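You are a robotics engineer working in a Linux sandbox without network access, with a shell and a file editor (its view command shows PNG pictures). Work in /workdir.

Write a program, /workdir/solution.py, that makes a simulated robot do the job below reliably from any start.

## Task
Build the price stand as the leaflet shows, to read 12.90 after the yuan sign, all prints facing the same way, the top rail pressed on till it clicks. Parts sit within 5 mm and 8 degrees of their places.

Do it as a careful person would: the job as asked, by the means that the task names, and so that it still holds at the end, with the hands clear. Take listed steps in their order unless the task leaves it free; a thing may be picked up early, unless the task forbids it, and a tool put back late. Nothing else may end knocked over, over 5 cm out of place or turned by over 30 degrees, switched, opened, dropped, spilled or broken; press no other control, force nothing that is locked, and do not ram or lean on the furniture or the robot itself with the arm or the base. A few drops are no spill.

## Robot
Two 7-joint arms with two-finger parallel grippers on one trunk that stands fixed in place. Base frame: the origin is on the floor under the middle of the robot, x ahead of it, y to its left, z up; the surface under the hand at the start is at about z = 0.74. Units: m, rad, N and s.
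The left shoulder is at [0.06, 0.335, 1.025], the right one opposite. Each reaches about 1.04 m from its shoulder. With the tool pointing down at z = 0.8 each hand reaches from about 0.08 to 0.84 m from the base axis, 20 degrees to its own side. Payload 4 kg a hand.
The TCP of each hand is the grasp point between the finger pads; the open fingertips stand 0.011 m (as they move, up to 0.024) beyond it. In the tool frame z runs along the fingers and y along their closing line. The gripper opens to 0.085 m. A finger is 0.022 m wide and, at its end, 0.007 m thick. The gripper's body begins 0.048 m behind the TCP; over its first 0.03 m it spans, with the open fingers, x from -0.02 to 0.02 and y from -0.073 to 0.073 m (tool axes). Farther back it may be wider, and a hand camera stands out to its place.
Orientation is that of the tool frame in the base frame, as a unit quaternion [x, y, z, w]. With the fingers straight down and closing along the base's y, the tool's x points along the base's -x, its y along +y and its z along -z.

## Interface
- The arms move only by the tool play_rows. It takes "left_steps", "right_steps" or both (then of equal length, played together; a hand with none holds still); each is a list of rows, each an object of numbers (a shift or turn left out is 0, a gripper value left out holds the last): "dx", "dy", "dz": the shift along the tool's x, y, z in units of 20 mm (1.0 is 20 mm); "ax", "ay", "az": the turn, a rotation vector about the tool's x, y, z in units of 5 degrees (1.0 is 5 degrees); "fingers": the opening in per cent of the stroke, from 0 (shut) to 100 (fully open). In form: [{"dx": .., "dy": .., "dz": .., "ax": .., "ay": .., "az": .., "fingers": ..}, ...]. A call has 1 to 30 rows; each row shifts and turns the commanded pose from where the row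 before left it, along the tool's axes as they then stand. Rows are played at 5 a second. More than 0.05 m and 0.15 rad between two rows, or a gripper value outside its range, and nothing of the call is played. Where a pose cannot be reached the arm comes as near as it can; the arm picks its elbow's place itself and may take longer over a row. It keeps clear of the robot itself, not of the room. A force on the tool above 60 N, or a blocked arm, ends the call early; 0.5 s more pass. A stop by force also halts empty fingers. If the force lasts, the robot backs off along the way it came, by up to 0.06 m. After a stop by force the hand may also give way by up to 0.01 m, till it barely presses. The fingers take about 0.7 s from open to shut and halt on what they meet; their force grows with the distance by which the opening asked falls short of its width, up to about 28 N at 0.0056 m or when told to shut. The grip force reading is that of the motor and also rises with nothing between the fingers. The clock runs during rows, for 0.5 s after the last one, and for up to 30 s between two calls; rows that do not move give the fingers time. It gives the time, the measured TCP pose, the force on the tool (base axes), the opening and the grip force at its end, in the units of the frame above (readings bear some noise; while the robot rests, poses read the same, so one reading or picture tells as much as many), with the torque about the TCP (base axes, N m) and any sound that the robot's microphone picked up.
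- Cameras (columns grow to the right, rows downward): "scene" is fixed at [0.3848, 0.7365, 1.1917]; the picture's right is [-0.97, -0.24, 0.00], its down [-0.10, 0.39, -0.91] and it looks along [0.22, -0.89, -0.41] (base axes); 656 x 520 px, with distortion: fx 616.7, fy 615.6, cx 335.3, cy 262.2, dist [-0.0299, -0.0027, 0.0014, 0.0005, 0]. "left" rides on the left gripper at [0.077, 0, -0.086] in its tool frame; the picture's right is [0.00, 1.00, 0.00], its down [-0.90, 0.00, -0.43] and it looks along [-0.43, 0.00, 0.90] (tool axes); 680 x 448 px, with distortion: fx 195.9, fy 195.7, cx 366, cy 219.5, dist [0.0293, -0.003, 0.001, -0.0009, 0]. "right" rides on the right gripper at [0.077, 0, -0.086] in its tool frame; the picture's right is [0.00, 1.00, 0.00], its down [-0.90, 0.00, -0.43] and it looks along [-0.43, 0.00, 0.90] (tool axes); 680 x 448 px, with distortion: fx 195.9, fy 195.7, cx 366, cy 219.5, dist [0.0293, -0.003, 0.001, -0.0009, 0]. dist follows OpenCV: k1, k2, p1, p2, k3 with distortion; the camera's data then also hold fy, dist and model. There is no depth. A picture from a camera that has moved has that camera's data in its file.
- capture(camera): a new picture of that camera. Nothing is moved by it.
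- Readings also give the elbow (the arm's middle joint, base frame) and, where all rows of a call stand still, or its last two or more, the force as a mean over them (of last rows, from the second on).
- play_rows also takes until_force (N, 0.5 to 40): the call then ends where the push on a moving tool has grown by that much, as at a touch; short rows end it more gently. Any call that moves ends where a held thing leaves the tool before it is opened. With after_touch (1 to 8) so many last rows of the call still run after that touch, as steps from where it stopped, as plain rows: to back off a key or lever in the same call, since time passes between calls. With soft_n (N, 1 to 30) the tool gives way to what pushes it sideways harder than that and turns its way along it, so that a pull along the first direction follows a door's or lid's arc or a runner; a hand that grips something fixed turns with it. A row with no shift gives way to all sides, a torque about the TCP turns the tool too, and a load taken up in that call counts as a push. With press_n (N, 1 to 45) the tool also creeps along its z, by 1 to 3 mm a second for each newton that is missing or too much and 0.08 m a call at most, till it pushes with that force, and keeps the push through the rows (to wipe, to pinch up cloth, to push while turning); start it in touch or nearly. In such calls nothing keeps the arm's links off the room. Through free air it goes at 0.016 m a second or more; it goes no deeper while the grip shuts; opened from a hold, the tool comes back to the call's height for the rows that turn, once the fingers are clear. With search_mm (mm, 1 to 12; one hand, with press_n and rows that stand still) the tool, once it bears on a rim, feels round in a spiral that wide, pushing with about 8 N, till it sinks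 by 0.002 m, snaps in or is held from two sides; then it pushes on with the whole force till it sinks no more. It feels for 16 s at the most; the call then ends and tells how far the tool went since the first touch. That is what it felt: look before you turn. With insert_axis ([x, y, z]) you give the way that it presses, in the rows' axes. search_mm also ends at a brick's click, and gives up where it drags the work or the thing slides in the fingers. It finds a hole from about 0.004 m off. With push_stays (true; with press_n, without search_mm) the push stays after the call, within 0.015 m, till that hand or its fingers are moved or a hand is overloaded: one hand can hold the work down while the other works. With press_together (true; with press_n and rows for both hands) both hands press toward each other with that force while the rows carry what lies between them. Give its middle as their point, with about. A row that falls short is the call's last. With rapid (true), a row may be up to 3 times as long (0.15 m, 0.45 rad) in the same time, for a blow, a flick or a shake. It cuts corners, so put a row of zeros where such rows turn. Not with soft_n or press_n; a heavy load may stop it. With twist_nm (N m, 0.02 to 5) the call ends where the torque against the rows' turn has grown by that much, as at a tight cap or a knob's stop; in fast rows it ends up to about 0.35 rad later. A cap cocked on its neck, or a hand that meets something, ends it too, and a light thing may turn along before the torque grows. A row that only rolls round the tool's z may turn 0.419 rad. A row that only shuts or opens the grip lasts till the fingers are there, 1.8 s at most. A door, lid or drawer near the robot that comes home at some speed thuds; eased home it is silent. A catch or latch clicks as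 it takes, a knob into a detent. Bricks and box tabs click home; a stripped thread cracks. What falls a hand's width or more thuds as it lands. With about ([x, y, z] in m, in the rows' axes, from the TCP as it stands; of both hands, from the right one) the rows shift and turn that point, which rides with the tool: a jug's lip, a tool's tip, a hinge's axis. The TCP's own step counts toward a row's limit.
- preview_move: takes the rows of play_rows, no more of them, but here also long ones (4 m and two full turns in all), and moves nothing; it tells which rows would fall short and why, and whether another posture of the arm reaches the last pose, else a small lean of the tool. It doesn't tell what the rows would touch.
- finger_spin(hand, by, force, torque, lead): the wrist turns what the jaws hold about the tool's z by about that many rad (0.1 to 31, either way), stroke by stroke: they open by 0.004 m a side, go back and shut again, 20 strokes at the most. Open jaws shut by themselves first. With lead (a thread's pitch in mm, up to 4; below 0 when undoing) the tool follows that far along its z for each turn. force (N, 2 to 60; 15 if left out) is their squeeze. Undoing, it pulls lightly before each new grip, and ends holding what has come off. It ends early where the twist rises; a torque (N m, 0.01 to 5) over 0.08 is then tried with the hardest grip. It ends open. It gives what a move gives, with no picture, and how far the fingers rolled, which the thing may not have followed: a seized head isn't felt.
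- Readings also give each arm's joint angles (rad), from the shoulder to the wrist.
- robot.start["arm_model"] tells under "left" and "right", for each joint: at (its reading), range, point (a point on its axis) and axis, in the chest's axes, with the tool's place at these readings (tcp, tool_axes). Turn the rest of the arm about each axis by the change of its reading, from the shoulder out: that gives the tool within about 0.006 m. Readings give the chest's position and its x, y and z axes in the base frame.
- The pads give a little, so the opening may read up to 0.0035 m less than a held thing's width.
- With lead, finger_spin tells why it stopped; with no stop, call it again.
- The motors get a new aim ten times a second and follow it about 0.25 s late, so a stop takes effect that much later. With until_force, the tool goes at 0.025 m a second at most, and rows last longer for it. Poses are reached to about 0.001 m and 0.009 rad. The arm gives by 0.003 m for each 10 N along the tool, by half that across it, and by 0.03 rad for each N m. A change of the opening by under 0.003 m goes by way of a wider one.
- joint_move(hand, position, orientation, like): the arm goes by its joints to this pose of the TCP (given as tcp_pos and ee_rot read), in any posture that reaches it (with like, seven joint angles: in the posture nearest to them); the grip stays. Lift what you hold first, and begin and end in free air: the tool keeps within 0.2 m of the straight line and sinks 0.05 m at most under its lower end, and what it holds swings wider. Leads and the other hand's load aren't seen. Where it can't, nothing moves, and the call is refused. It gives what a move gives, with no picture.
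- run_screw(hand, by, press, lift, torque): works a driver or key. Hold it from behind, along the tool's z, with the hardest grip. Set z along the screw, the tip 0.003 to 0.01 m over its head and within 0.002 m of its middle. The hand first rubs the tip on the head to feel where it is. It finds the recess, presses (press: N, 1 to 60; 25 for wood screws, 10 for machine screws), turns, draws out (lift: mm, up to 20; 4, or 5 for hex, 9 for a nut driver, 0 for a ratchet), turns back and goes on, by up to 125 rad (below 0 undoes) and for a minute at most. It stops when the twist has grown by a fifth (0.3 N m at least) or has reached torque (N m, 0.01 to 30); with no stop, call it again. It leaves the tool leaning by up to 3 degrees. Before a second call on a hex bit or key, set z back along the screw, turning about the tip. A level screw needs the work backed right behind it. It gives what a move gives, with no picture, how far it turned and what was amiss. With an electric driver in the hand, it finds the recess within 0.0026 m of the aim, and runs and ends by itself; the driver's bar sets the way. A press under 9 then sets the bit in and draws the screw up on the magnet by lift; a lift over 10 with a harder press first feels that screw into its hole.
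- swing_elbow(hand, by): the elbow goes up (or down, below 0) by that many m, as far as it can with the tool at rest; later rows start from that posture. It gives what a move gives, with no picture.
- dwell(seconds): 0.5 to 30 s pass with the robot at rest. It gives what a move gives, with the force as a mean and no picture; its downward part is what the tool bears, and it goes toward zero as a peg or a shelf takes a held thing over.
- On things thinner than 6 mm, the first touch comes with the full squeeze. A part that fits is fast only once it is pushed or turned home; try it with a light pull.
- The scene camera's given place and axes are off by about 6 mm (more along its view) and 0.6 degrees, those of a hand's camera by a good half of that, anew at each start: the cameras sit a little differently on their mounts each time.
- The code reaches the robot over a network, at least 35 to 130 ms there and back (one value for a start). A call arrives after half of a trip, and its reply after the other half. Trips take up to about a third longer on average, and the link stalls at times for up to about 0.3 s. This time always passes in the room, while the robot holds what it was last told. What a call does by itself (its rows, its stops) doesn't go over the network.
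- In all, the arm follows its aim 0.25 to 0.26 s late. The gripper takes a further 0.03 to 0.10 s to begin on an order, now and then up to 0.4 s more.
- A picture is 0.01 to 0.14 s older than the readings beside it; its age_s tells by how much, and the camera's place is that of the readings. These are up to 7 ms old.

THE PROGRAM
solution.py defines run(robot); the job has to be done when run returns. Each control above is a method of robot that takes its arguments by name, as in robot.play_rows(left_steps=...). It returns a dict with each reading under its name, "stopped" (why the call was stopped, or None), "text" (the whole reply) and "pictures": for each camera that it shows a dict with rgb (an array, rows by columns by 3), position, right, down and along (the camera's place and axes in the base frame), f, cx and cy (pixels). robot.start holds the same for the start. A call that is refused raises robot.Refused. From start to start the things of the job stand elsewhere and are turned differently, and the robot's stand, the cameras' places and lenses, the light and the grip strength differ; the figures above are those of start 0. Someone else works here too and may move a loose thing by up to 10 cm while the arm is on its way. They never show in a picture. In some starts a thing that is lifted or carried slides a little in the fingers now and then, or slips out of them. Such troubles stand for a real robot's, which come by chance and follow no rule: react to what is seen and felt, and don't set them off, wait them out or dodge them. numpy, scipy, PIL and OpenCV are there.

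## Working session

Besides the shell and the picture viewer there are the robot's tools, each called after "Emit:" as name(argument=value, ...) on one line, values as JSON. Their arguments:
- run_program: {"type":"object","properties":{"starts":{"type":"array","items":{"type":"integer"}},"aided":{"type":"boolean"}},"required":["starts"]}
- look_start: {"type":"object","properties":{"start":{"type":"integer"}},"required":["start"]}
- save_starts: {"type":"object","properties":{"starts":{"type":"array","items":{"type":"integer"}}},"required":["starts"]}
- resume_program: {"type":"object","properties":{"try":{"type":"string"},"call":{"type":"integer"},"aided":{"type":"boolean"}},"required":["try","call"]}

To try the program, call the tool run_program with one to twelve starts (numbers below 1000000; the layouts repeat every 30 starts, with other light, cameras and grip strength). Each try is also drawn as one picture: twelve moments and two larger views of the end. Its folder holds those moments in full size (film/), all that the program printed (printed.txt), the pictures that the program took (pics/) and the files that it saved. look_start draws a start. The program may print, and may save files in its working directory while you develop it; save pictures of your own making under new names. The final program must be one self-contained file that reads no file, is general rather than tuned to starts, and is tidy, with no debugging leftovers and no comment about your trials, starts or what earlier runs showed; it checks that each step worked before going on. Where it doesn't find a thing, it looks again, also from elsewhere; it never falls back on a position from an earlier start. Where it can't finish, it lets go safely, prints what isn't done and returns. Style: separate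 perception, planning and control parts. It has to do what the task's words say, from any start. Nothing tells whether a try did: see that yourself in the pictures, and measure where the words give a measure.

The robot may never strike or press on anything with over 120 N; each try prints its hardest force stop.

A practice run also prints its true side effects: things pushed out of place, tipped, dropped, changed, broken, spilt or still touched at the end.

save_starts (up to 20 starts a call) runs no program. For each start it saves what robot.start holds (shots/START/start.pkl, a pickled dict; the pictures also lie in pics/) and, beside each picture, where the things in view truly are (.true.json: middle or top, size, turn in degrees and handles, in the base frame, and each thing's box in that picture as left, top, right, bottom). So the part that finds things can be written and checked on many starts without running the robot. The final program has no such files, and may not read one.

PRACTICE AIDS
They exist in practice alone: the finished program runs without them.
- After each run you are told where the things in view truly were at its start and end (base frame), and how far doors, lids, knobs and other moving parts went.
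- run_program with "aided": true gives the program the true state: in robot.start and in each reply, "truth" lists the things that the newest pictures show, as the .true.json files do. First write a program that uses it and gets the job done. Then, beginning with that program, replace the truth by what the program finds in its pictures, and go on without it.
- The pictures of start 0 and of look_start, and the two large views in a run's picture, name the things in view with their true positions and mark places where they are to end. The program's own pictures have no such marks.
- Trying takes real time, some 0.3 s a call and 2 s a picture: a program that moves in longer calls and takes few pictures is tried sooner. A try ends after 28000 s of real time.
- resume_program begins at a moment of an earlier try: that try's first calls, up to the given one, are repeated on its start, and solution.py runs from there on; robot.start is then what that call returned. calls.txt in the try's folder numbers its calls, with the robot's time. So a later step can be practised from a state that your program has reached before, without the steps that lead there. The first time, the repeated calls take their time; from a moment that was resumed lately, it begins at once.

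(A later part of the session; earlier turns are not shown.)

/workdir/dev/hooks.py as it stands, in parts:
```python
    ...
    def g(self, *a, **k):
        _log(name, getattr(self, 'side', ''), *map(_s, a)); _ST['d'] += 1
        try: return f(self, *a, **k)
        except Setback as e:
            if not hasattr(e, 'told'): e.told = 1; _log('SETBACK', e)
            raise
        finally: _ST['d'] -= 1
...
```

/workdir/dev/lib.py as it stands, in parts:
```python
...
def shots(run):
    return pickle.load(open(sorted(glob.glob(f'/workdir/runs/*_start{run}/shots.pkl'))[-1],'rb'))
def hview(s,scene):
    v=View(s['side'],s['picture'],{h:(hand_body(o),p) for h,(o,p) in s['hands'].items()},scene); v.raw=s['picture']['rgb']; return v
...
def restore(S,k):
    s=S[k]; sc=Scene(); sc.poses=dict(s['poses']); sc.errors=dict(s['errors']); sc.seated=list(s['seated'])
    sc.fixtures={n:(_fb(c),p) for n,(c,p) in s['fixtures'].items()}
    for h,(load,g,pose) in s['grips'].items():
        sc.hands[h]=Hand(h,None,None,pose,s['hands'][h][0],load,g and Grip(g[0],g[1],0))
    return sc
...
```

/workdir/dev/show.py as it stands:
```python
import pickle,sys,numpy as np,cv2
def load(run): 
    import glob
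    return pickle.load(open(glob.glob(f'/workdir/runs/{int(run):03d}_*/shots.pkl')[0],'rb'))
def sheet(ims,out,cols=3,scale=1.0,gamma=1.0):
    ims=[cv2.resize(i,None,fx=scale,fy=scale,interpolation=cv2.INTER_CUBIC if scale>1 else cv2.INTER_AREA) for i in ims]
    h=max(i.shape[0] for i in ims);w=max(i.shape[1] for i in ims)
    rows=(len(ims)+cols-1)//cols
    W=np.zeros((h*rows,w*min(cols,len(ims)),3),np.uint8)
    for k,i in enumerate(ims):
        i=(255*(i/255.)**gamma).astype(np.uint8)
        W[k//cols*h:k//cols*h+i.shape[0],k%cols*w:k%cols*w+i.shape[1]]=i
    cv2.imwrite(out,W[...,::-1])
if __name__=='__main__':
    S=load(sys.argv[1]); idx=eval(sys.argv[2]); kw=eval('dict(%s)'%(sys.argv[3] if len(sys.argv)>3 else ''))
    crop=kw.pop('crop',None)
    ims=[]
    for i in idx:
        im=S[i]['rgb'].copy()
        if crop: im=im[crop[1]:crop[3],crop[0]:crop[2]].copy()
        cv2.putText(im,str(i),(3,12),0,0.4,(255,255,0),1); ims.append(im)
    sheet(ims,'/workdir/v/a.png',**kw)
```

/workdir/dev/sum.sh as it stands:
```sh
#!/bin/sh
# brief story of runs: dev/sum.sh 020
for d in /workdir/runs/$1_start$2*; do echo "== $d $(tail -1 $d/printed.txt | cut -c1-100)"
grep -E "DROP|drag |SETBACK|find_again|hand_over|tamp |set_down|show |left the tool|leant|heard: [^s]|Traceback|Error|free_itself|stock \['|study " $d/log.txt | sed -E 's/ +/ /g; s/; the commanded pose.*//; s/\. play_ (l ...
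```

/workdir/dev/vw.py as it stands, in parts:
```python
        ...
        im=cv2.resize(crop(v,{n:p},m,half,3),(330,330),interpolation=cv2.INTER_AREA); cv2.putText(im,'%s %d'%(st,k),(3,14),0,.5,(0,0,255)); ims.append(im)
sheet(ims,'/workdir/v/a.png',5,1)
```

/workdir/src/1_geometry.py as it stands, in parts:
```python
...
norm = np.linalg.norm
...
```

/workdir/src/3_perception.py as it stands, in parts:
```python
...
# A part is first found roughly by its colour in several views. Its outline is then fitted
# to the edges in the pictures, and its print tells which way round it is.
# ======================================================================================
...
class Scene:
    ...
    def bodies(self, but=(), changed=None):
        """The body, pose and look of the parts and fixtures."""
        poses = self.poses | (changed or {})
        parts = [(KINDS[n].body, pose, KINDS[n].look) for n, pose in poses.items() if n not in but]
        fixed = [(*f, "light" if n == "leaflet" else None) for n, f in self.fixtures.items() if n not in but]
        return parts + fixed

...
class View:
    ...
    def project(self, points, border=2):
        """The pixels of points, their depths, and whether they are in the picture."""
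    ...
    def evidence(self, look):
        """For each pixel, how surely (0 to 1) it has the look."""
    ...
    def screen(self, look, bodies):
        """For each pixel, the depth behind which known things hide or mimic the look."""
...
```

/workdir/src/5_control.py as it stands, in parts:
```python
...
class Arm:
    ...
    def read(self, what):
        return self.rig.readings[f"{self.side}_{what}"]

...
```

Emit:
run_program(starts=[393,398,402,406,411,417], aided=true)

```text
start 393: the program ran to its end; ended at 1974 s after 1088 calls; force stops 0; side effects: none; picture: runs/023_start393/film.png
truly, at the start (base frame, m): price stand foot middle [0.68, -0.032, 0.766], turned -108.0 degrees; square pole middle [0.555, 0.12, 0.788], turned -90.0 degrees; figure cassette middle [0.74, 0.21, 0.796], turned -90.0 degrees; yuan sign tile middle [0.55, -0.31, 0.777], turned -90.0 degrees; figure one tile middle [0.7, -0.19, 0.777], turned -90.0 degrees; figure two tile middle [0.625, -0.25, 0.777], turned -90.0 degrees; figure nine tile middle [0.55, -0.19, 0.777], turned -90.0 degrees; figure nought tile middle [0.625, -0.19, 0.777], turned -90.0 degrees; sale star middle [0.701, -0.295, 0.784], turned -90.0 degrees; name plate middle [0.555, 0.24, 0.764], turned -90.0 degrees; top rail middle [0.443, -0.05, 0.752], turned 90.0 degrees; figure five tile middle [0.55, -0.25, 0.777], turned -90.0 degrees; figure seven tile middle [0.625, -0.31, 0.777], turned -90.0 degrees; cup price ticket middle [0.645, 0.41, 0.767], turned -180.0 degrees; shelf divider middle [0.665, 0.455, 0.791], turned 0.0 degrees; shelf divider middle [0.665, 0.5, 0.791], turned 0.0 degrees
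truly, at the end (base frame, m): price stand foot middle [0.443, -0.022, 0.766], turned -109.0 degrees; figure cassette middle [0.454, -0.025, 0.864], turned -109.0 degrees; sale star middle [0.457, -0.408, 0.776], turned -104.0 degrees; name plate middle [0.403, -0.007, 0.776], turned -109.0 degrees; top rail middle [0.454, -0.025, 0.918], turned 71.0 degrees; figure five tile middle [0.55, -0.25, 0.777], turned -90.0 degrees; figure seven tile middle [0.625, -0.31, 0.777], turned -90.0 degrees; cup price ticket middle [0.645, 0.41, 0.767], turned -180.0 degrees; green paper cup middle [0.555, 0.577, 0.765], turned -105.0 degrees; shelf divider middle [0.665, 0.455, 0.791], turned 0.0 degrees; shelf divider middle [0.665, 0.5, 0.791], turned 0.0 degrees; blue paper cup middle [0.657, 0.58, 0.771], turned -20.0 degrees
Stopped (star: the star isn't to be seen). Not done: star.

start 398: the program ran to its end; ended at 1101 s after 662 calls; force stops 0; side effects: none; picture: runs/023_start398/film.png
truly, at the start (base frame, m): price stand foot middle [0.525, 0.021, 0.766], turned -74.0 degrees; square pole middle [0.605, 0.17, 0.788], turned -90.0 degrees; figure cassette middle [0.79, 0.26, 0.796], turned -90.0 degrees; yuan sign tile middle [0.6, -0.26, 0.777], turned -90.0 degrees; figure one tile middle [0.75, -0.14, 0.777], turned -90.0 degrees; figure two tile middle [0.675, -0.2, 0.777], turned -90.0 degrees; figure nine tile middle [0.6, -0.14, 0.777], turned -90.0 degrees; figure nought tile middle [0.675, -0.14, 0.777], turned -90.0 degrees; sale star middle [0.751, -0.245, 0.784], turned -90.0 degrees; name plate middle [0.605, 0.29, 0.764], turned -90.0 degrees; top rail middle [0.503, 0.34, 0.752], turned 82.0 degrees; figure five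 tile middle [0.6, -0.2, 0.777], turned -90.0 degrees; figure seven tile middle [0.675, -0.26, 0.777], turned -90.0 degrees; cup price ticket middle [0.695, 0.46, 0.767], turned -180.0 degrees; shelf divider middle [0.715, 0.505, 0.791], turned 0.0 degrees; shelf divider middle [0.715, 0.55, 0.791], turned 0.0 degrees
truly, at the end (base frame, m): price stand foot middle [0.466, 0.018, 0.766], turned -73.0 degrees; square pole middle [0.477, 0.021, 0.8], turned -163.0 degrees; figure cassette middle [0.477, 0.021, 0.864], turned -73.0 degrees; sale star middle [0.477, 0.021, 0.956], turned -73.0 degrees; name plate middle [0.425, 0.006, 0.776], turned -73.0 degrees; top rail middle [0.477, 0.021, 0.918], turned 107.0 degrees; figure five tile middle [0.6, -0.2, 0.777], turned -90.0 degrees; figure seven tile middle [0.675, -0.26, 0.777], turned -90.0 degrees; cup price ticket middle [0.695, 0.46, 0.767], turned -180.0 degrees; shelf divider middle [0.715, 0.505, 0.791], turned 0.0 degrees
The price stand is built.

start 402: the program ran to its end; ended at 833 s after 496 calls; force stops 0; side effects: none; picture: runs/023_start402/film.png
truly, at the start (base frame, m): price stand foot middle [0.43, -0.141, 0.766], turned 123.0 degrees; square pole middle [0.555, 0.07, 0.788], turned -90.0 degrees; figure cassette middle [0.74, 0.16, 0.796], turned -90.0 degrees; yuan sign tile middle [0.55, -0.36, 0.777], turned -90.0 degrees; figure one tile middle [0.7, -0.24, 0.777], turned -90.0 degrees; figure two tile middle [0.625, -0.3, 0.777], turned -90.0 degrees; figure nine tile middle [0.55, -0.24, 0.777], turned -90.0 degrees; figure nought tile middle [0.625, -0.24, 0.777], turned -90.0 degrees; sale star middle [0.701, -0.345, 0.784], turned -90.0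 degrees; name plate middle [0.555, 0.19, 0.764], turned -90.0 degrees; top rail middle [0.868, 0.252, 0.752], turned -79.0 degrees; figure five tile middle [0.55, -0.3, 0.777], turned -90.0 degrees; figure seven tile middle [0.625, -0.36, 0.777], turned -90.0 degrees; cup price ticket middle [0.645, 0.36, 0.767], turned -180.0 degrees; shelf divider middle [0.665, 0.405, 0.791], turned 0.0 degrees
truly, at the end (base frame, m): price stand foot middle [0.453, -0.087, 0.766], turned 122.0 degrees; square pole middle [0.443, -0.093, 0.8], turned -58.0 degrees; figure cassette middle [0.443, -0.093, 0.864], turned 122.0 degrees; yuan sign tile middle [0.485, -0.161, 0.882], turned 122.0 degrees; figure one tile middle [0.464, -0.127, 0.882], turned 122.0 degrees; figure two tile middle [0.443, -0.094, 0.882], turned 122.0 degrees; figure nine tile middle [0.423, -0.059, 0.882], turned 122.0 degrees; figure nought tile middle [0.401, -0.025, 0.882], turned 122.0 degrees; sale star middle [0.442, -0.094, 0.956], turned 121.0 degrees; name plate middle [0.488, -0.065, 0.776], turned 122.0 degrees; top rail middle [0.443, -0.093, 0.918], turned 122.0 degrees; figure five tile middle [0.55, -0.3, 0.777], turned -90.0 degrees; figure seven tile middle [0.625, -0.36, 0.777], turned -90.0 degrees; cup price ticket middle [0.645, 0.36, 0.767], turned -180.0 degrees; shelf divider middle [0.665, 0.405, 0.791], turned 0.0 degrees; shelf divider middle [0.665, 0.45, 0.791], turned 0.0 degrees
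The price stand is built.

start 406: the program ran to its end; ended at 979 s after 582 calls; force stops 0; side effects: none; picture: runs/023_start406/film.png
truly, at the start (base frame, m): price stand foot middle [0.588, 0.022, 0.766], turned -4.0 degrees; square pole middle [0.555, 0.17, 0.788], turned -90.0 degrees; figure cassette middle [0.74, 0.26, 0.796], turned -90.0 degrees; yuan sign tile middle [0.55, -0.26, 0.777], turned -90.0 degrees; figure one tile middle [0.7, -0.14, 0.777], turned -90.0 degrees; figure two tile middle [0.625, -0.2, 0.777], turned -90.0 degrees; figure nine tile middle [0.55, -0.14, 0.777], turned -90.0 degrees; figure nought tile middle [0.625, -0.14, 0.777], turned -90.0 degrees; sale star middle [0.701, -0.245, 0.784], turned -90.0 degrees; name plate middle [0.555, 0.29, 0.764], turned -90.0 degrees; top rail middle [0.645, 0.26, 0.758], turned -90.0 degrees; figure five tile middle [0.55, -0.2, 0.777], turned -90.0 degrees; figure seven tile middle [0.625, -0.26, 0.777], turned -90.0 degrees; cup price ticket middle [0.645, 0.46, 0.767], turned -180.0 degrees; shelf divider middle [0.665, 0.505, 0.791], turned 0.0 degrees; shelf divider middle [0.665, 0.55, 0.791], turned 0.0 degrees
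truly, at the end (base frame, m): price stand foot middle [0.451, 0.009, 0.766], turned -4.0 degrees; square pole middle [0.452, 0.021, 0.8], turned 176.0 degrees; figure cassette middle [0.452, 0.021, 0.864], turned -4.0 degrees; yuan sign tile middle [0.372, 0.027, 0.882], turned -4.0 degrees; figure one tile middle [0.412, 0.024, 0.882], turned -4.0 degrees; sale star middle [0.452, 0.022, 0.956], turned -4.0 degrees; name plate middle [0.449, -0.034, 0.776], turned -3.0 degrees; top rail middle [0.452, 0.021, 0.918], turned 176.0 degrees; figure five tile middle [0.55, -0.2, 0.777], turned -90.0 degrees; figure seven tile middle [0.625, -0.26, 0.777], turned -90.0 degrees; cup price ticket middle [0.645, 0.46, 0.767], turned -180.0 degrees; shelf divider middle [0.665, 0.505, 0.791], turned 0.0 degrees; shelf divider middle [0.665, 0.55, 0.791], turned 0.0 degrees
The price stand is built.

start 411: the program ran to its end; ended at 856 s after 558 calls; force stops 0; side effects: none; picture: runs/023_start411/film.png
truly, at the start (base frame, m): price stand foot middle [0.689, -0.031, 0.766], turned -105.0 degrees; square pole middle [0.555, 0.12, 0.788], turned -90.0 degrees; figure cassette middle [0.74, 0.21, 0.796], turned -90.0 degrees; yuan sign tile middle [0.55, -0.31, 0.777], turned -90.0 degrees; figure one tile middle [0.7, -0.19, 0.777], turned -90.0 degrees; figure two tile middle [0.625, -0.25, 0.777], turned -90.0 degrees; figure nine tile middle [0.55, -0.19, 0.777], turned -90.0 degrees; figure nought tile middle [0.625, -0.19, 0.777], turned -90.0 degrees; sale star middle [0.701, -0.295, 0.784], turned -90.0 degrees; name plate middle [0.555, 0.24, 0.764], turned -90.0 degrees; top rail middle [0.643, 0.256, 0.758], turned -91.0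 degrees; figure five tile middle [0.55, -0.25, 0.777], turned -90.0 degrees; cup price ticket middle [0.645, 0.41, 0.767], turned -180.0 degrees; shelf divider middle [0.665, 0.455, 0.791], turned 0.0 degrees; figure seven tile middle [0.625, -0.31, 0.777], turned -90.0 degrees; shelf divider middle [0.665, 0.5, 0.791], turned 0.0 degrees
truly, at the end (base frame, m): price stand foot middle [0.445, -0.023, 0.766], turned -105.0 degrees; square pole middle [0.457, -0.026, 0.8], turned -15.0 degrees; figure cassette middle [0.457, -0.026, 0.864], turned -105.0 degrees; yuan sign tile middle [0.478, 0.051, 0.882], turned -105.0 degrees; figure one tile middle [0.467, 0.013, 0.882], turned -105.0 degrees; figure two tile middle [0.457, -0.025, 0.882], turned -105.0 degrees; figure nine tile middle [0.447, -0.064, 0.882], turned -105.0 degrees; figure nought tile middle [0.436, -0.103, 0.882], turned -105.0 degrees; sale star middle [0.458, -0.026, 0.956], turned -105.0 degrees; name plate middle [0.404, -0.012, 0.776], turned -105.0 degrees; top rail middle [0.457, -0.026, 0.918], turned 75.0 degrees; figure five tile middle [0.55, -0.25, 0.777], turned -90.0 degrees; figure seven tile middle [0.625, -0.31, 0.777], turned -90.0 degrees; cup price ticket middle [0.645, 0.41, 0.767], turned -180.0 degrees; green paper cup middle [0.555, 0.577, 0.765], turned -105.0 degrees; shelf divider middle [0.665, 0.455, 0.791], turned 0.0 degrees
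The price stand is built.

start 417: the program ran to its end; ended at 1250 s after 755 calls; force stops 0; side effects: none; picture: runs/023_start417/film.png
truly, at the start (base frame, m): price stand foot middle [0.669, -0.012, 0.766], turned 0.0 degrees; square pole middle [0.605, 0.12, 0.788], turned -90.0 degrees; figure cassette middle [0.79, 0.21, 0.796], turned -90.0 degrees; yuan sign tile middle [0.6, -0.31, 0.777], turned -90.0 degrees; figure one tile middle [0.75, -0.19, 0.777], turned -90.0 degrees; figure two tile middle [0.675, -0.25, 0.777], turned -90.0 degrees; figure nine tile middle [0.6, -0.19, 0.777], turned -90.0 degrees; figure nought tile middle [0.675, -0.19, 0.777], turned -90.0 degrees; sale star middle [0.751, -0.295, 0.784], turned -90.0 degrees; name plate middle [0.605, 0.24, 0.764], turned -90.0 degrees; top rail middle [0.735, 0.243, 0.758], turned 95.0 degrees; figure five tile middle [0.6, -0.25, 0.777], turned -90.0 degrees; figure seven tile middle [0.675, -0.31, 0.777], turned -90.0 degrees; cup price ticket middle [0.695, 0.41, 0.767], turned -180.0 degrees; shelf divider middle [0.715, 0.455, 0.791], turned 0.0 degrees; shelf divider middle [0.715, 0.5, 0.791], turned 0.0 degrees
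truly, at the end (base frame, m): price stand foot middle [0.479, -0.038, 0.766], turned 0.0 degrees; figure cassette middle [0.479, -0.026, 0.864], turned 0.0 degrees; sale star middle [0.479, -0.028, 0.956], turned 0.0 degrees; name plate middle [0.479, -0.081, 0.776], turned 0.0 degrees; top rail middle [0.479, -0.026, 0.918], turned 0.0 degrees; figure five tile middle [0.6, -0.25, 0.777], turned -90.0 degrees; figure seven tile middle [0.675, -0.31, 0.777], turned -90.0 degrees; green paper cup middle [0.605, 0.577, 0.765], turned -105.0 degrees; cup price ticket middle [0.695, 0.41, 0.767], turned -180.0 degrees; shelf divider middle [0.715, 0.455, 0.791], turned 0.0 degrees; shelf divider middle [0.715, 0.5, 0.791], turned 0.0 degrees
The price stand is built.
```

```bash
cd /workdir; cat > dev/sum2.sh <<'E'
#!/bin/sh
sh /workdir/dev/sum.sh $1 $2 | sed -E 's/SETBACK/!/g; s/(^| |;) ?[0-9]+\.[0-9] /\1/g; s/find_again [a-z 0-9]*;/FA;/g; s/study [a-z 0-9]*;/st;/g; s/the fingers/tf/g; s/name plate/plate/g; s/(left|right) \[.heard: thud.\];//g; s/! the [a-z 0-9]* left tf;/!fell;/g; s/\/workdir\/runs\///; s/\[.stopped in row [0-9]+ \([a-z ]*\)://g; s/; +/;/g; s/ as they should//g' | cut -c1-${3:-1500}
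E
sh dev/sum2.sh 023; grep -h inspect runs/023*/log.txt | cut -c1-230
```

```text
== 023_start393 Stopped (star: the star isn't to be seen). Not done: star.
set_down right ;st;FA;left  the held thing left the tool;st;DROP plate 4 9;!fell;FA;st;drag plate;! there is no free grip on the plate;FA;st;DROP pole 1 6;!fell;FA;st;DROP cassette 8 11;!fell;FA;st;drag cassette;FA;st;hand_over right;DROP star 8 12;!fell;FA;st;st;st;! the star isn't to be seen;FA;st;st;st;st;! the star isn't to be seen;FA;st;st;st;st;st;drag star;! there is no free grip on the star;FA;st;st;! the star isn't to be seen;FA;st;st;! the star isn't to be seen;FA;st;st;! the star isn't to be seen;FA;st;st;st;! the star isn't to be seen;FA;st;st;! the star isn't to be seen;! star: the star isn't to be seen;
== 023_start398 The price stand is built.
stock ['tile 1'];st;DROP plate 6 10;!fell;FA;st;hand_over left;DROP tile yuan 6 12;!fell;FA;st;set_down right ;FA;st;hand_over right;DROP tile 1 3 11;!fell;FA;st;hand_over right;DROP star 3 12;!fell;FA;st;! tf didn't close on the star;FA;st;set_down right ;FA;st;hand_over right;
== 023_start402 The price stand is built.
st;DROP pole 18 20;!fell;FA;st;DROP cassette 17 20;!fell;FA;st;hand_over left;DROP tile 9 16 20;!fell;FA;st;set_down left ;FA;st;DROP top rail 22 27;!fell;FA;st;
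== 023_start406 The price stand is built.
! the foot isn't where it was;FA;st;st;DROP tile yuan 10 12;!fell;FA;st;drag tile yuan;FA;st;drag tile yuan;FA;st;hand_over left;DROP tile 0 5 12;!fell;FA;st;hand_over right;show right;DROP top rail 1 13;!fell;FA;st;DROP star 8 12;!fell;FA;st;hand_over right;
== 023_start411 The price stand is built.
st;DROP plate 4 9;!fell;FA;st;DROP cassette 7 11;left  the held thing left the tool;!fell;FA;st;hand_over left;DROP tile yuan 5 12;!fell;FA;st;hand_over right;DROP top rail 3 22;!fell;FA;st;hand_over left;
== 023_start417 The price stand is built.
st;DROP pole 4 11;!fell;FA;st;st;st;st;st;! the pole isn't to be seen;FA;st;st;st;drag pole;! there is no free grip on the pole;FA;st;drag pole;! there is no free grip on the pole;FA;st;st;st;DROP tile yuan 4 12;!fell;FA;st;st;DROP top rail 2 13;!fell;FA;st;DROP star 6 12;!fell;FA;st;hand_over right;
1088.5  inspect [] 168 late [-1. -1.  1.] pole [1. 0. 0.] ette [ 0. -1.  2.] yuan [ 0.  1. -3.] le 1 [ 1.  0. -1.] le 2 [-0. -0. -1.] le 9 [-0.  2. -1.] le 0 [ 1.  2. -1.] rail [ 0. -0. -0.] star [-0. -1. -0.]
 824.0  inspect [] 132 late [ 0. -0.  1.] pole [ 0.  0. -0.] ette [-0. -0.  2.] yuan [-0. -0. -1.] le 1 [-1. -1. -1.] le 2 [-0. -0. -0.] le 9 [ 1. -0. -2.] le 0 [ 1. -1. -2.] rail [-0.  0. -1.] star [ 0. -0.  1.]
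 974.9  inspect [] 156 late [ 1. -1. -0.] pole [0. 0. 1.] ette [ 1. -1. -0.] yuan [-1.  1. -1.] le 1 [ 0.  0. -0.] le 2 [0. 1. 0.] le 9 [ 1.  0. -0.] le 0 [ 1.  1. -2.] rail [-0. -0. -0.] star [1. 1. 0.]
 843.7  inspect [] 147 late [ 0. -1.  1.] pole [-1. -1.  0.] ette [-0.  0.  2.] yuan [-0.  1. -2.] le 1 [-0.  0. -1.] le 2 [-0. -0. -1.] le 9 [-0. -0. -1.] le 0 [ 1. -2. -2.] rail [ 0. -0. -0.] star [-0.  0.  1.]
1241.4  inspect [] 224 late [ 0. -1.  1.] pole [-0. -0. -0.] ette [ 0. -1.  2.] yuan [ 0.  0. -0.] le 1 [-0.  0. -0.] le 2 [-0. -1. -1.] le 9 [ 1.  0. -0.] le 0 [ 1. -0. -1.] rail [-0. -0. -1.] star [-0. -0.  0.]
```

```bash
cd /workdir; grep -E "way round star" runs/023_start393/log.txt | sed -E 's/ +/ /g; s/way round//' | sed -n '2,9p' | cut -c1-110; grep -E "way round pole" runs/023_start417/log.txt | sed -E 's/ +/ /g; s/way round//' | tail -14 | cut -c1-110; grep -E "way round (name|cass)" runs/023_start393/log.txt | sed -E 's/ +/ /g; s/way round//' | cut -c1-110 | tail -4; python3 - <<'E'
exec(open('/workdir/dev/lib.py').read())
for st,n,k0 in ((393,'star',120),(417,'pole',35),(393,'name plate',18)):
    S=shots(st); last=None
    for k,s in enumerate(S[k0:],k0):
        t=s['truth'].get(n)
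        if t and (last is None or norm(np.array(t['centre'])-last)>.003) and not any(g[0]==n for g in s['grips'].values()): last=np.array(t['centre']); print(st,n,k,np.round(t['centre'],3),round(t['yaw']),np.round(t['foot_top_z'],3))
E
```

```text
 860.8  star [138, 139, 140] (814.6 -116.1 801.8|94.3 56.7 -0.2) lead 0.0 sup 0.26
 930.8  star [151, 152, 153] (462.6 -389.2 748.6|0.1 11.7 -103.8) lead 0.0 sup 0.26
 944.6  star [154, 155, 156] (451.7 -447.2 777.8|-7.9 -79.3 -92.7) lead 0.1 sup 0.21
1012.5  star [166, 167, 168] (460.4 -408.1 742.5|1.3 0.6 -111.3) lead 0.1 sup 0.16
1077.8  star [179, 180, 181] (461.6 -29.5 919.2|6.1 2.9 -108.5) lead 0.0 sup 0.00
1090.1  star [182, 183, 184] (462.4 -405.7 744.7|1.0 6.1 -96.3) lead 0.0 sup 0.24
1142.9  star [191, 192, 193] (682.6 410.6 765.0|-115.9 13.8 35.2) lead 0.0 sup 0.19
1172.7  star [197, 198, 199] (456.3 -405.9 741.2|-2.6 5.5 -113.7) lead 0.3 sup 0.19
 42.8  pole [6, 7, 8, 9] (604.6 120.4 746.2|0.9 0.2 175.5) lead inf sup 0.49
 178.2  pole [25, 26, 27] (584.3 319.9 773.0|-93.2 36.8 -90.9) lead inf sup 0.19
 191.1  pole [28, 29, 30] (472.6 118.1 772.2|-92.4 21.6 -125.7) lead inf sup 0.23
 260.0  pole [41, 42, 43] (792.4 87.5 744.2|4.5 -1.5 -88.2) lead inf sup 0.24
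 316.8  pole [50, 51, 52] (732.9 286.9 766.3|-13.1 -0.6 -49.2) lead inf sup 0.39
 330.3  pole [53, 54, 55] (690.2 -296.2 763.7|2.2 -1.7 -74.5) lead inf sup 0.29
 358.7  pole [59, 60, 61] (682.5 321.0 769.6|-90.1 56.9 89.9) lead inf sup 0.21
 436.8  pole [72, 73, 74] (793.8 177.4 755.7|3.6 -1.8 -120.8) lead inf sup 0.33
 486.8  pole [81, 82, 83] (794.0 231.7 752.4|91.5 72.0 -179.1) lead inf sup 0.53
 513.5  pole [87, 88, 89] (804.3 234.4 737.0|88.2 69.8 179.4) lead inf sup 0.73
 541.3  pole [93, 94, 95] (809.4 231.2 744.9|161.5 78.7 -106.0) lead inf sup 0.41
 558.5  pole [96, 97, 98] (857.4 608.8 760.5|-13.4 2.1 -140.7) lead inf sup 0.23
 617.9  pole [109, 110, 111] (445.5 157.1 749.1|-90.1 0.8 -128.2) lead inf sup 0.81
 227.3  name plate [26, 27, 28] (417.9 -17.6 735.4|-19.2 1.1 71.6) lead 0.0 sup 0.73
 255.6  name plate [32, 33, 34] (472.0 104.5 751.1|-0.0 -10.6 -106.2) lead 0.7 sup 0.83
 465.3  cassette [62, 63, 64] (545.9 32.7 754.7|-92.7 1.6 -107.6) lead 0.6 sup 0.81
 513.8  cassette [68, 69, 70] (595.8 -6.1 757.3|-95.9 -0.2 -109.0) lead 0.8 sup 0.78
393 star 120 [ 0.701 -0.295  0.784] -90 [0.746 0.822]
393 star 135 [ 0.457 -0.408  0.776] -104 [0.714 0.839]
417 pole 35 [0.48  0.129 0.748] -128 [0.74  0.756]
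417 pole 117 [ 0.479 -0.026  0.8  ] -180 [0.758 0.843]
393 name plate 18 [0.555 0.24  0.764] -90 [0.746 0.782]
393 name plate 23 [0.473 0.109 0.768] -106 [0.74  0.797]
393 name plate 42 [ 0.403 -0.007  0.776] -109 [0.758 0.794]
```

```bash
cd /workdir; cat > dev/t32.py <<'E'
exec(open('/workdir/dev/lib.py').read())
S=shots(417); ims=[]; ev=[]
for k in (22,23,24,31,32):
    sc=restore(S,k); v=hview(S[k],sc); u,w=v.project(np.array([[.48,.129,.748]]))[0][0].astype(int); h=70
    cut=lambda im: cv2.resize(cv2.copyMakeBorder(im,h,h,h,h,0)[w:w+2*h,u:u+2*h],(300,300),interpolation=cv2.INTER_CUBIC)
    ims.append(cut(v.raw)); e=(v.evidence('light')*255).astype(np.uint8); ev.append(cut(np.dstack([e,e,np.maximum(e,(v.screen('light',sc.bodies())<5).astype(np.uint8)*120)])))
sheet(ims+ev,'/workdir/v/a.png',5,1)
E
python3 dev/t32.py && echo ok
```

```text
Traceback (most recent call last):
  File "/workdir/dev/t32.py", line 6, in <module>
    ims.append(cut(v.raw)); e=(v.evidence('light')*255).astype(np.uint8); ev.append(cut(np.dstack([e,e,np.maximum(e,(v.screen('light',sc.bodies())<5).astype(np.uint8)*120)])))
               ~~~^^^^^^^
  File "/workdir/dev/t32.py", line 5, in <lambda>
    cut=lambda im: cv2.resize(cv2.copyMakeBorder(im,h,h,h,h,0)[w:w+2*h,u:u+2*h],(300,300),interpolation=cv2.INTER_CUBIC)
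                   ~~~~~~~~~~^^^^^^^^^^^^^^^^^^^^^^^^^^^^^^^^^^^^^^^^^^^^^^^^^^^^^^^^^^^^^^^^^^^^^^^^^^^^^^^^^^^^^^^^^^^
cv2.error: OpenCV(4.12.0) /io/opencv/modules/imgproc/src/resize.cpp:4208: error: (-215:Assertion failed) !ssize.empty() in function 'resize'
```

```bash
cd /workdir; cat > dev/t32.py <<'E'
exec(open('/workdir/dev/lib.py').read())
S=shots(417); ims=[]; ev=[]
for k in (22,23,24,31,32,33,34,35,36,37,38):
    sc=restore(S,k); v=hview(S[k],sc); px,_,ins=v.project(np.array([[.48,.129,.748]])); u,w=px[0].astype(int); h=70
    if not ins[0] or len(ims)==5: continue
    cut=lambda im: cv2.resize(cv2.copyMakeBorder(im,h,h,h,h,0)[w:w+2*h,u:u+2*h],(300,300),interpolation=cv2.INTER_CUBIC)
    ims.append(cut(v.raw)); cv2.putText(ims[-1],str(k),(3,14),0,.5,(0,0,255)); e=(v.evidence('light')*255).astype(np.uint8); ev.append(cut(np.dstack([e,e,np.maximum(e,(v.screen('light',sc.bodies())<5).astype(np.uint8)*120)])))
sheet(ims+ev,'/workdir/v/a.png',5,1)
E
python3 dev/t32.py && echo ok; grep -B3 -A3 "DROP pole" runs/023_start417/log.txt | cut -c1-150 | tail -4
```

```text
ok
 154.4      DROP pole 4 11 (502.8 91.6 882.1|179.9 -0.2 -43.2)
 157.9      . play_ left {} [502.7  90.8 882.7] 0.0 [0.6, -0.3, 0.5]  []
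 157.9      go FAILED left (477.9 -25.0 891.4|-180.0 0.1 -89.7) at (502.7 90.8 882.7|179.9 -0.0 -43.6) [0.36, 0.634, -0.216, 1.545, 0.15, 0.977, 0.14]
 157.9      SETBACK the pole left the fingers
```

View /workdir/v/a.png

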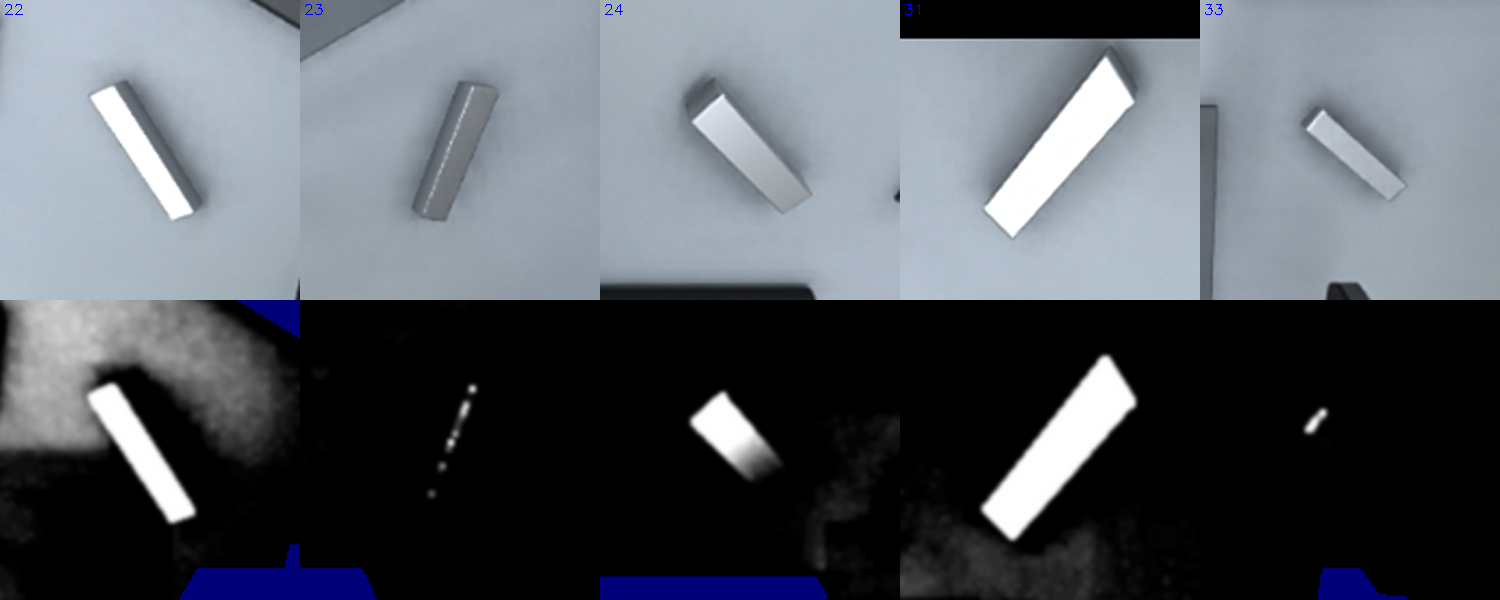

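```bash
cd /workdir; wc -l src/*; cat dev/t32.py; cat dev/lib.py; cat dev/build.sh
```

```text
   214 src/1_geometry.py
   318 src/2_parts.py
   659 src/3_perception.py
   527 src/4_planning.py
   253 src/5_control.py
   449 src/6_job.py
  2420 total
exec(open('/workdir/dev/lib.py').read())
S=shots(417); ims=[]; ev=[]
for k in (22,23,24,31,32,33,34,35,36,37,38):
    sc=restore(S,k); v=hview(S[k],sc); px,_,ins=v.project(np.array([[.48,.129,.748]])); u,w=px[0].astype(int); h=70
    if not ins[0] or len(ims)==5: continue
    cut=lambda im: cv2.resize(cv2.copyMakeBorder(im,h,h,h,h,0)[w:w+2*h,u:u+2*h],(300,300),interpolation=cv2.INTER_CUBIC)
    ims.append(cut(v.raw)); cv2.putText(ims[-1],str(k),(3,14),0,.5,(0,0,255)); e=(v.evidence('light')*255).astype(np.uint8); ev.append(cut(np.dstack([e,e,np.maximum(e,(v.screen('light',sc.bodies())<5).astype(np.uint8)*120)])))
sheet(ims+ev,'/workdir/v/a.png',5,1)
import glob,sys,pickle,time
sys.path.insert(0,'/workdir/dev')
for _f in sorted(glob.glob('/workdir/src/[1-9]_*.py')): exec(compile(open(_f).read(),_f,'exec'))
from show import sheet
np.set_printoptions(suppress=True,linewidth=200,precision=4)
TRUE={'price stand foot':'foot','square pole':'pole','figure cassette':'cassette','yuan sign tile':'tile yuan','figure one tile':'tile 1','figure two tile':'tile 2','figure nine tile':'tile 9','figure nought tile':'tile 0','sale star':'star','name plate':'name plate','top rail':'top rail','figure five tile':'tile 5','figure seven tile':'tile 7'}
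def tpose(t): return shift(t['centre'][0],t['centre'][1],t['foot_top_z'][0])@turn('z',t['yaw'])
def camT(s):
    U,_,V=np.linalg.svd(np.c_[s['right'],s['down'],s['along']]); return frame(U@V,s['position'])
def mkview(s,scene,given=False):
    r=s['read']; hands={h:(hand_body(r[h+'_gripper_width']),frame(Rotation.from_quat(r[h+'_ee_rot']).as_matrix(),r[h+'_tcp_pos'])) for h in SIDE}
    if given: hands[s['cam']]=(hands[s['cam']][0],camT(s)@inv(MOUNT))
    v=View(s['cam'],s,hands,scene); v.raw=s['rgb']; return v
def draw(v,poses,sc=2,edges=True,rows=448):
    im=cv2.resize(v.raw[:rows],None,fx=sc,fy=sc,interpolation=cv2.INTER_CUBIC)
    for n,p in poses.items():
        n=n.split('#')[0]
        P,N,o,w=match_edges(v,KINDS[n],p,v.scene.bodies(but=[n]),2)
        for q,e in zip(((v.project(P)[0]+.5)*sc-.5).round().astype(int),o): cv2.circle(im,tuple(map(int,q)),0 if sc<2 else 1,(0,255,0) if abs(e)<.8 else (255,0,255),-1)
    return im
def show6(p): return np.r_[p[:3,3]*1000,Rotation.from_matrix(p[:3,:3]).as_euler('xyz',degrees=True)].round(1)
def calibrated(run):
    import os
    S=pickle.load(open(f'/workdir/runs/015_start{run}/shots.pkl','rb'))
    T={TRUE[t['name']]:tpose(t) for s in S[:14] for t in s['truth'] if t['name'] in TRUE}
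    scene=Scene(); V=[mkview(s,scene,True) for s in S if s['cam']!='scene']; scene.poses=dict(T); scene.fixtures=[(b,T[n],'grey') for n,b in HOLDERS.items()]
    f=f'/workdir/dev/cal{run}.pkl'
    if not os.path.exists(f):
        scene.poses|=fit(scene,V[:7 if run=='120' else 14],{n:(p,STANDING*(.02 if n not in ('foot','top rail') else 1)) for n,p in T.items() if n not in('pole','name plate','star')},(10,8,6,4,3,2,2),True)
        pickle.dump((scene.errors,scene.poses),open(f,'wb'))
    scene.errors,scene.poses=pickle.load(open(f,'rb'))
    return S,scene,V
def ortho(v,M,plane,lim,res=.2,off=0.,bodies=()):
    a=np.arange(lim[0],lim[1],res);b=np.arange(lim[3],lim[2],-res);A,B=np.meshgrid(a,b);O=A*0+off
    P=np.stack({'xy':(A,B,O),'xz':(A,O,B),'yz':(O,A,B)}[plane],-1)/1000
    im=cv2.remap(v.raw,v.project(carry(M,P))[0].astype(np.float32),None,cv2.INTER_CUBIC)
    k={'xy':2,'xz':1,'yz':0}[plane]; e=carry(inv(M),v.pose[:3,3])*1000
    for body in bodies:
        q=body.points*1000; q=e+(q-e)*((off-e[k])/(q[:,k]-e[k]))[:,None]; q=np.delete(q,k,1)
        for x,y in q: cv2.circle(im,(int((x-lim[0])/res),int((lim[3]-y)/res)),1,(0,255,255),-1)
    return im
def shots(run):
    return pickle.load(open(sorted(glob.glob(f'/workdir/runs/*_start{run}/shots.pkl'))[-1],'rb'))
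def hview(s,scene):
    v=View(s['side'],s['picture'],{h:(hand_body(o),p) for h,(o,p) in s['hands'].items()},scene); v.raw=s['picture']['rgb']; return v
def truths(S): return {n:tpose(t) for s in S for n,t in s['truth'].items() if n}
SURVEYS=[210,223,222,219,220,224,212,232,213,217,237,239]
def restore(S,k):
    s=S[k]; sc=Scene(); sc.poses=dict(s['poses']); sc.errors=dict(s['errors']); sc.seated=list(s['seated'])
    sc.fixtures={n:(_fb(c),p) for n,(c,p) in s['fixtures'].items()}
    for h,(load,g,pose) in s['grips'].items():
        sc.hands[h]=Hand(h,None,None,pose,s['hands'][h][0],load,g and Grip(g[0],g[1],0))
    return sc
_FB={}
def _fb(c):
    if c.tobytes() not in _FB: _FB[c.tobytes()]=Body(c,.03)
    return _FB[c.tobytes()]
def crop(v,poses,point,half=60,sc=3):
    im=draw(v,poses,sc); u,w=((v.project(np.array(point)[None])[0][0]+.5)*sc).astype(int); h=half*sc
    u=min(u,im.shape[1]); w=min(w,im.shape[0])
    return cv2.copyMakeBorder(im,h,h,h,h,0)[max(w,0):max(w,0)+2*h,max(u,0):max(u,0)+2*h].copy()
#!/bin/sh
# dev/build.sh [final] [extra files]
cd /workdir
if [ "$1" = final ]; then cat src/[1-6]_*.py > solution.py; else cat src/[1-6]_*.py dev/hooks.py "$@" > solution.py; fi
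python3 -m py_compile solution.py && rm -rf __pycache__
```

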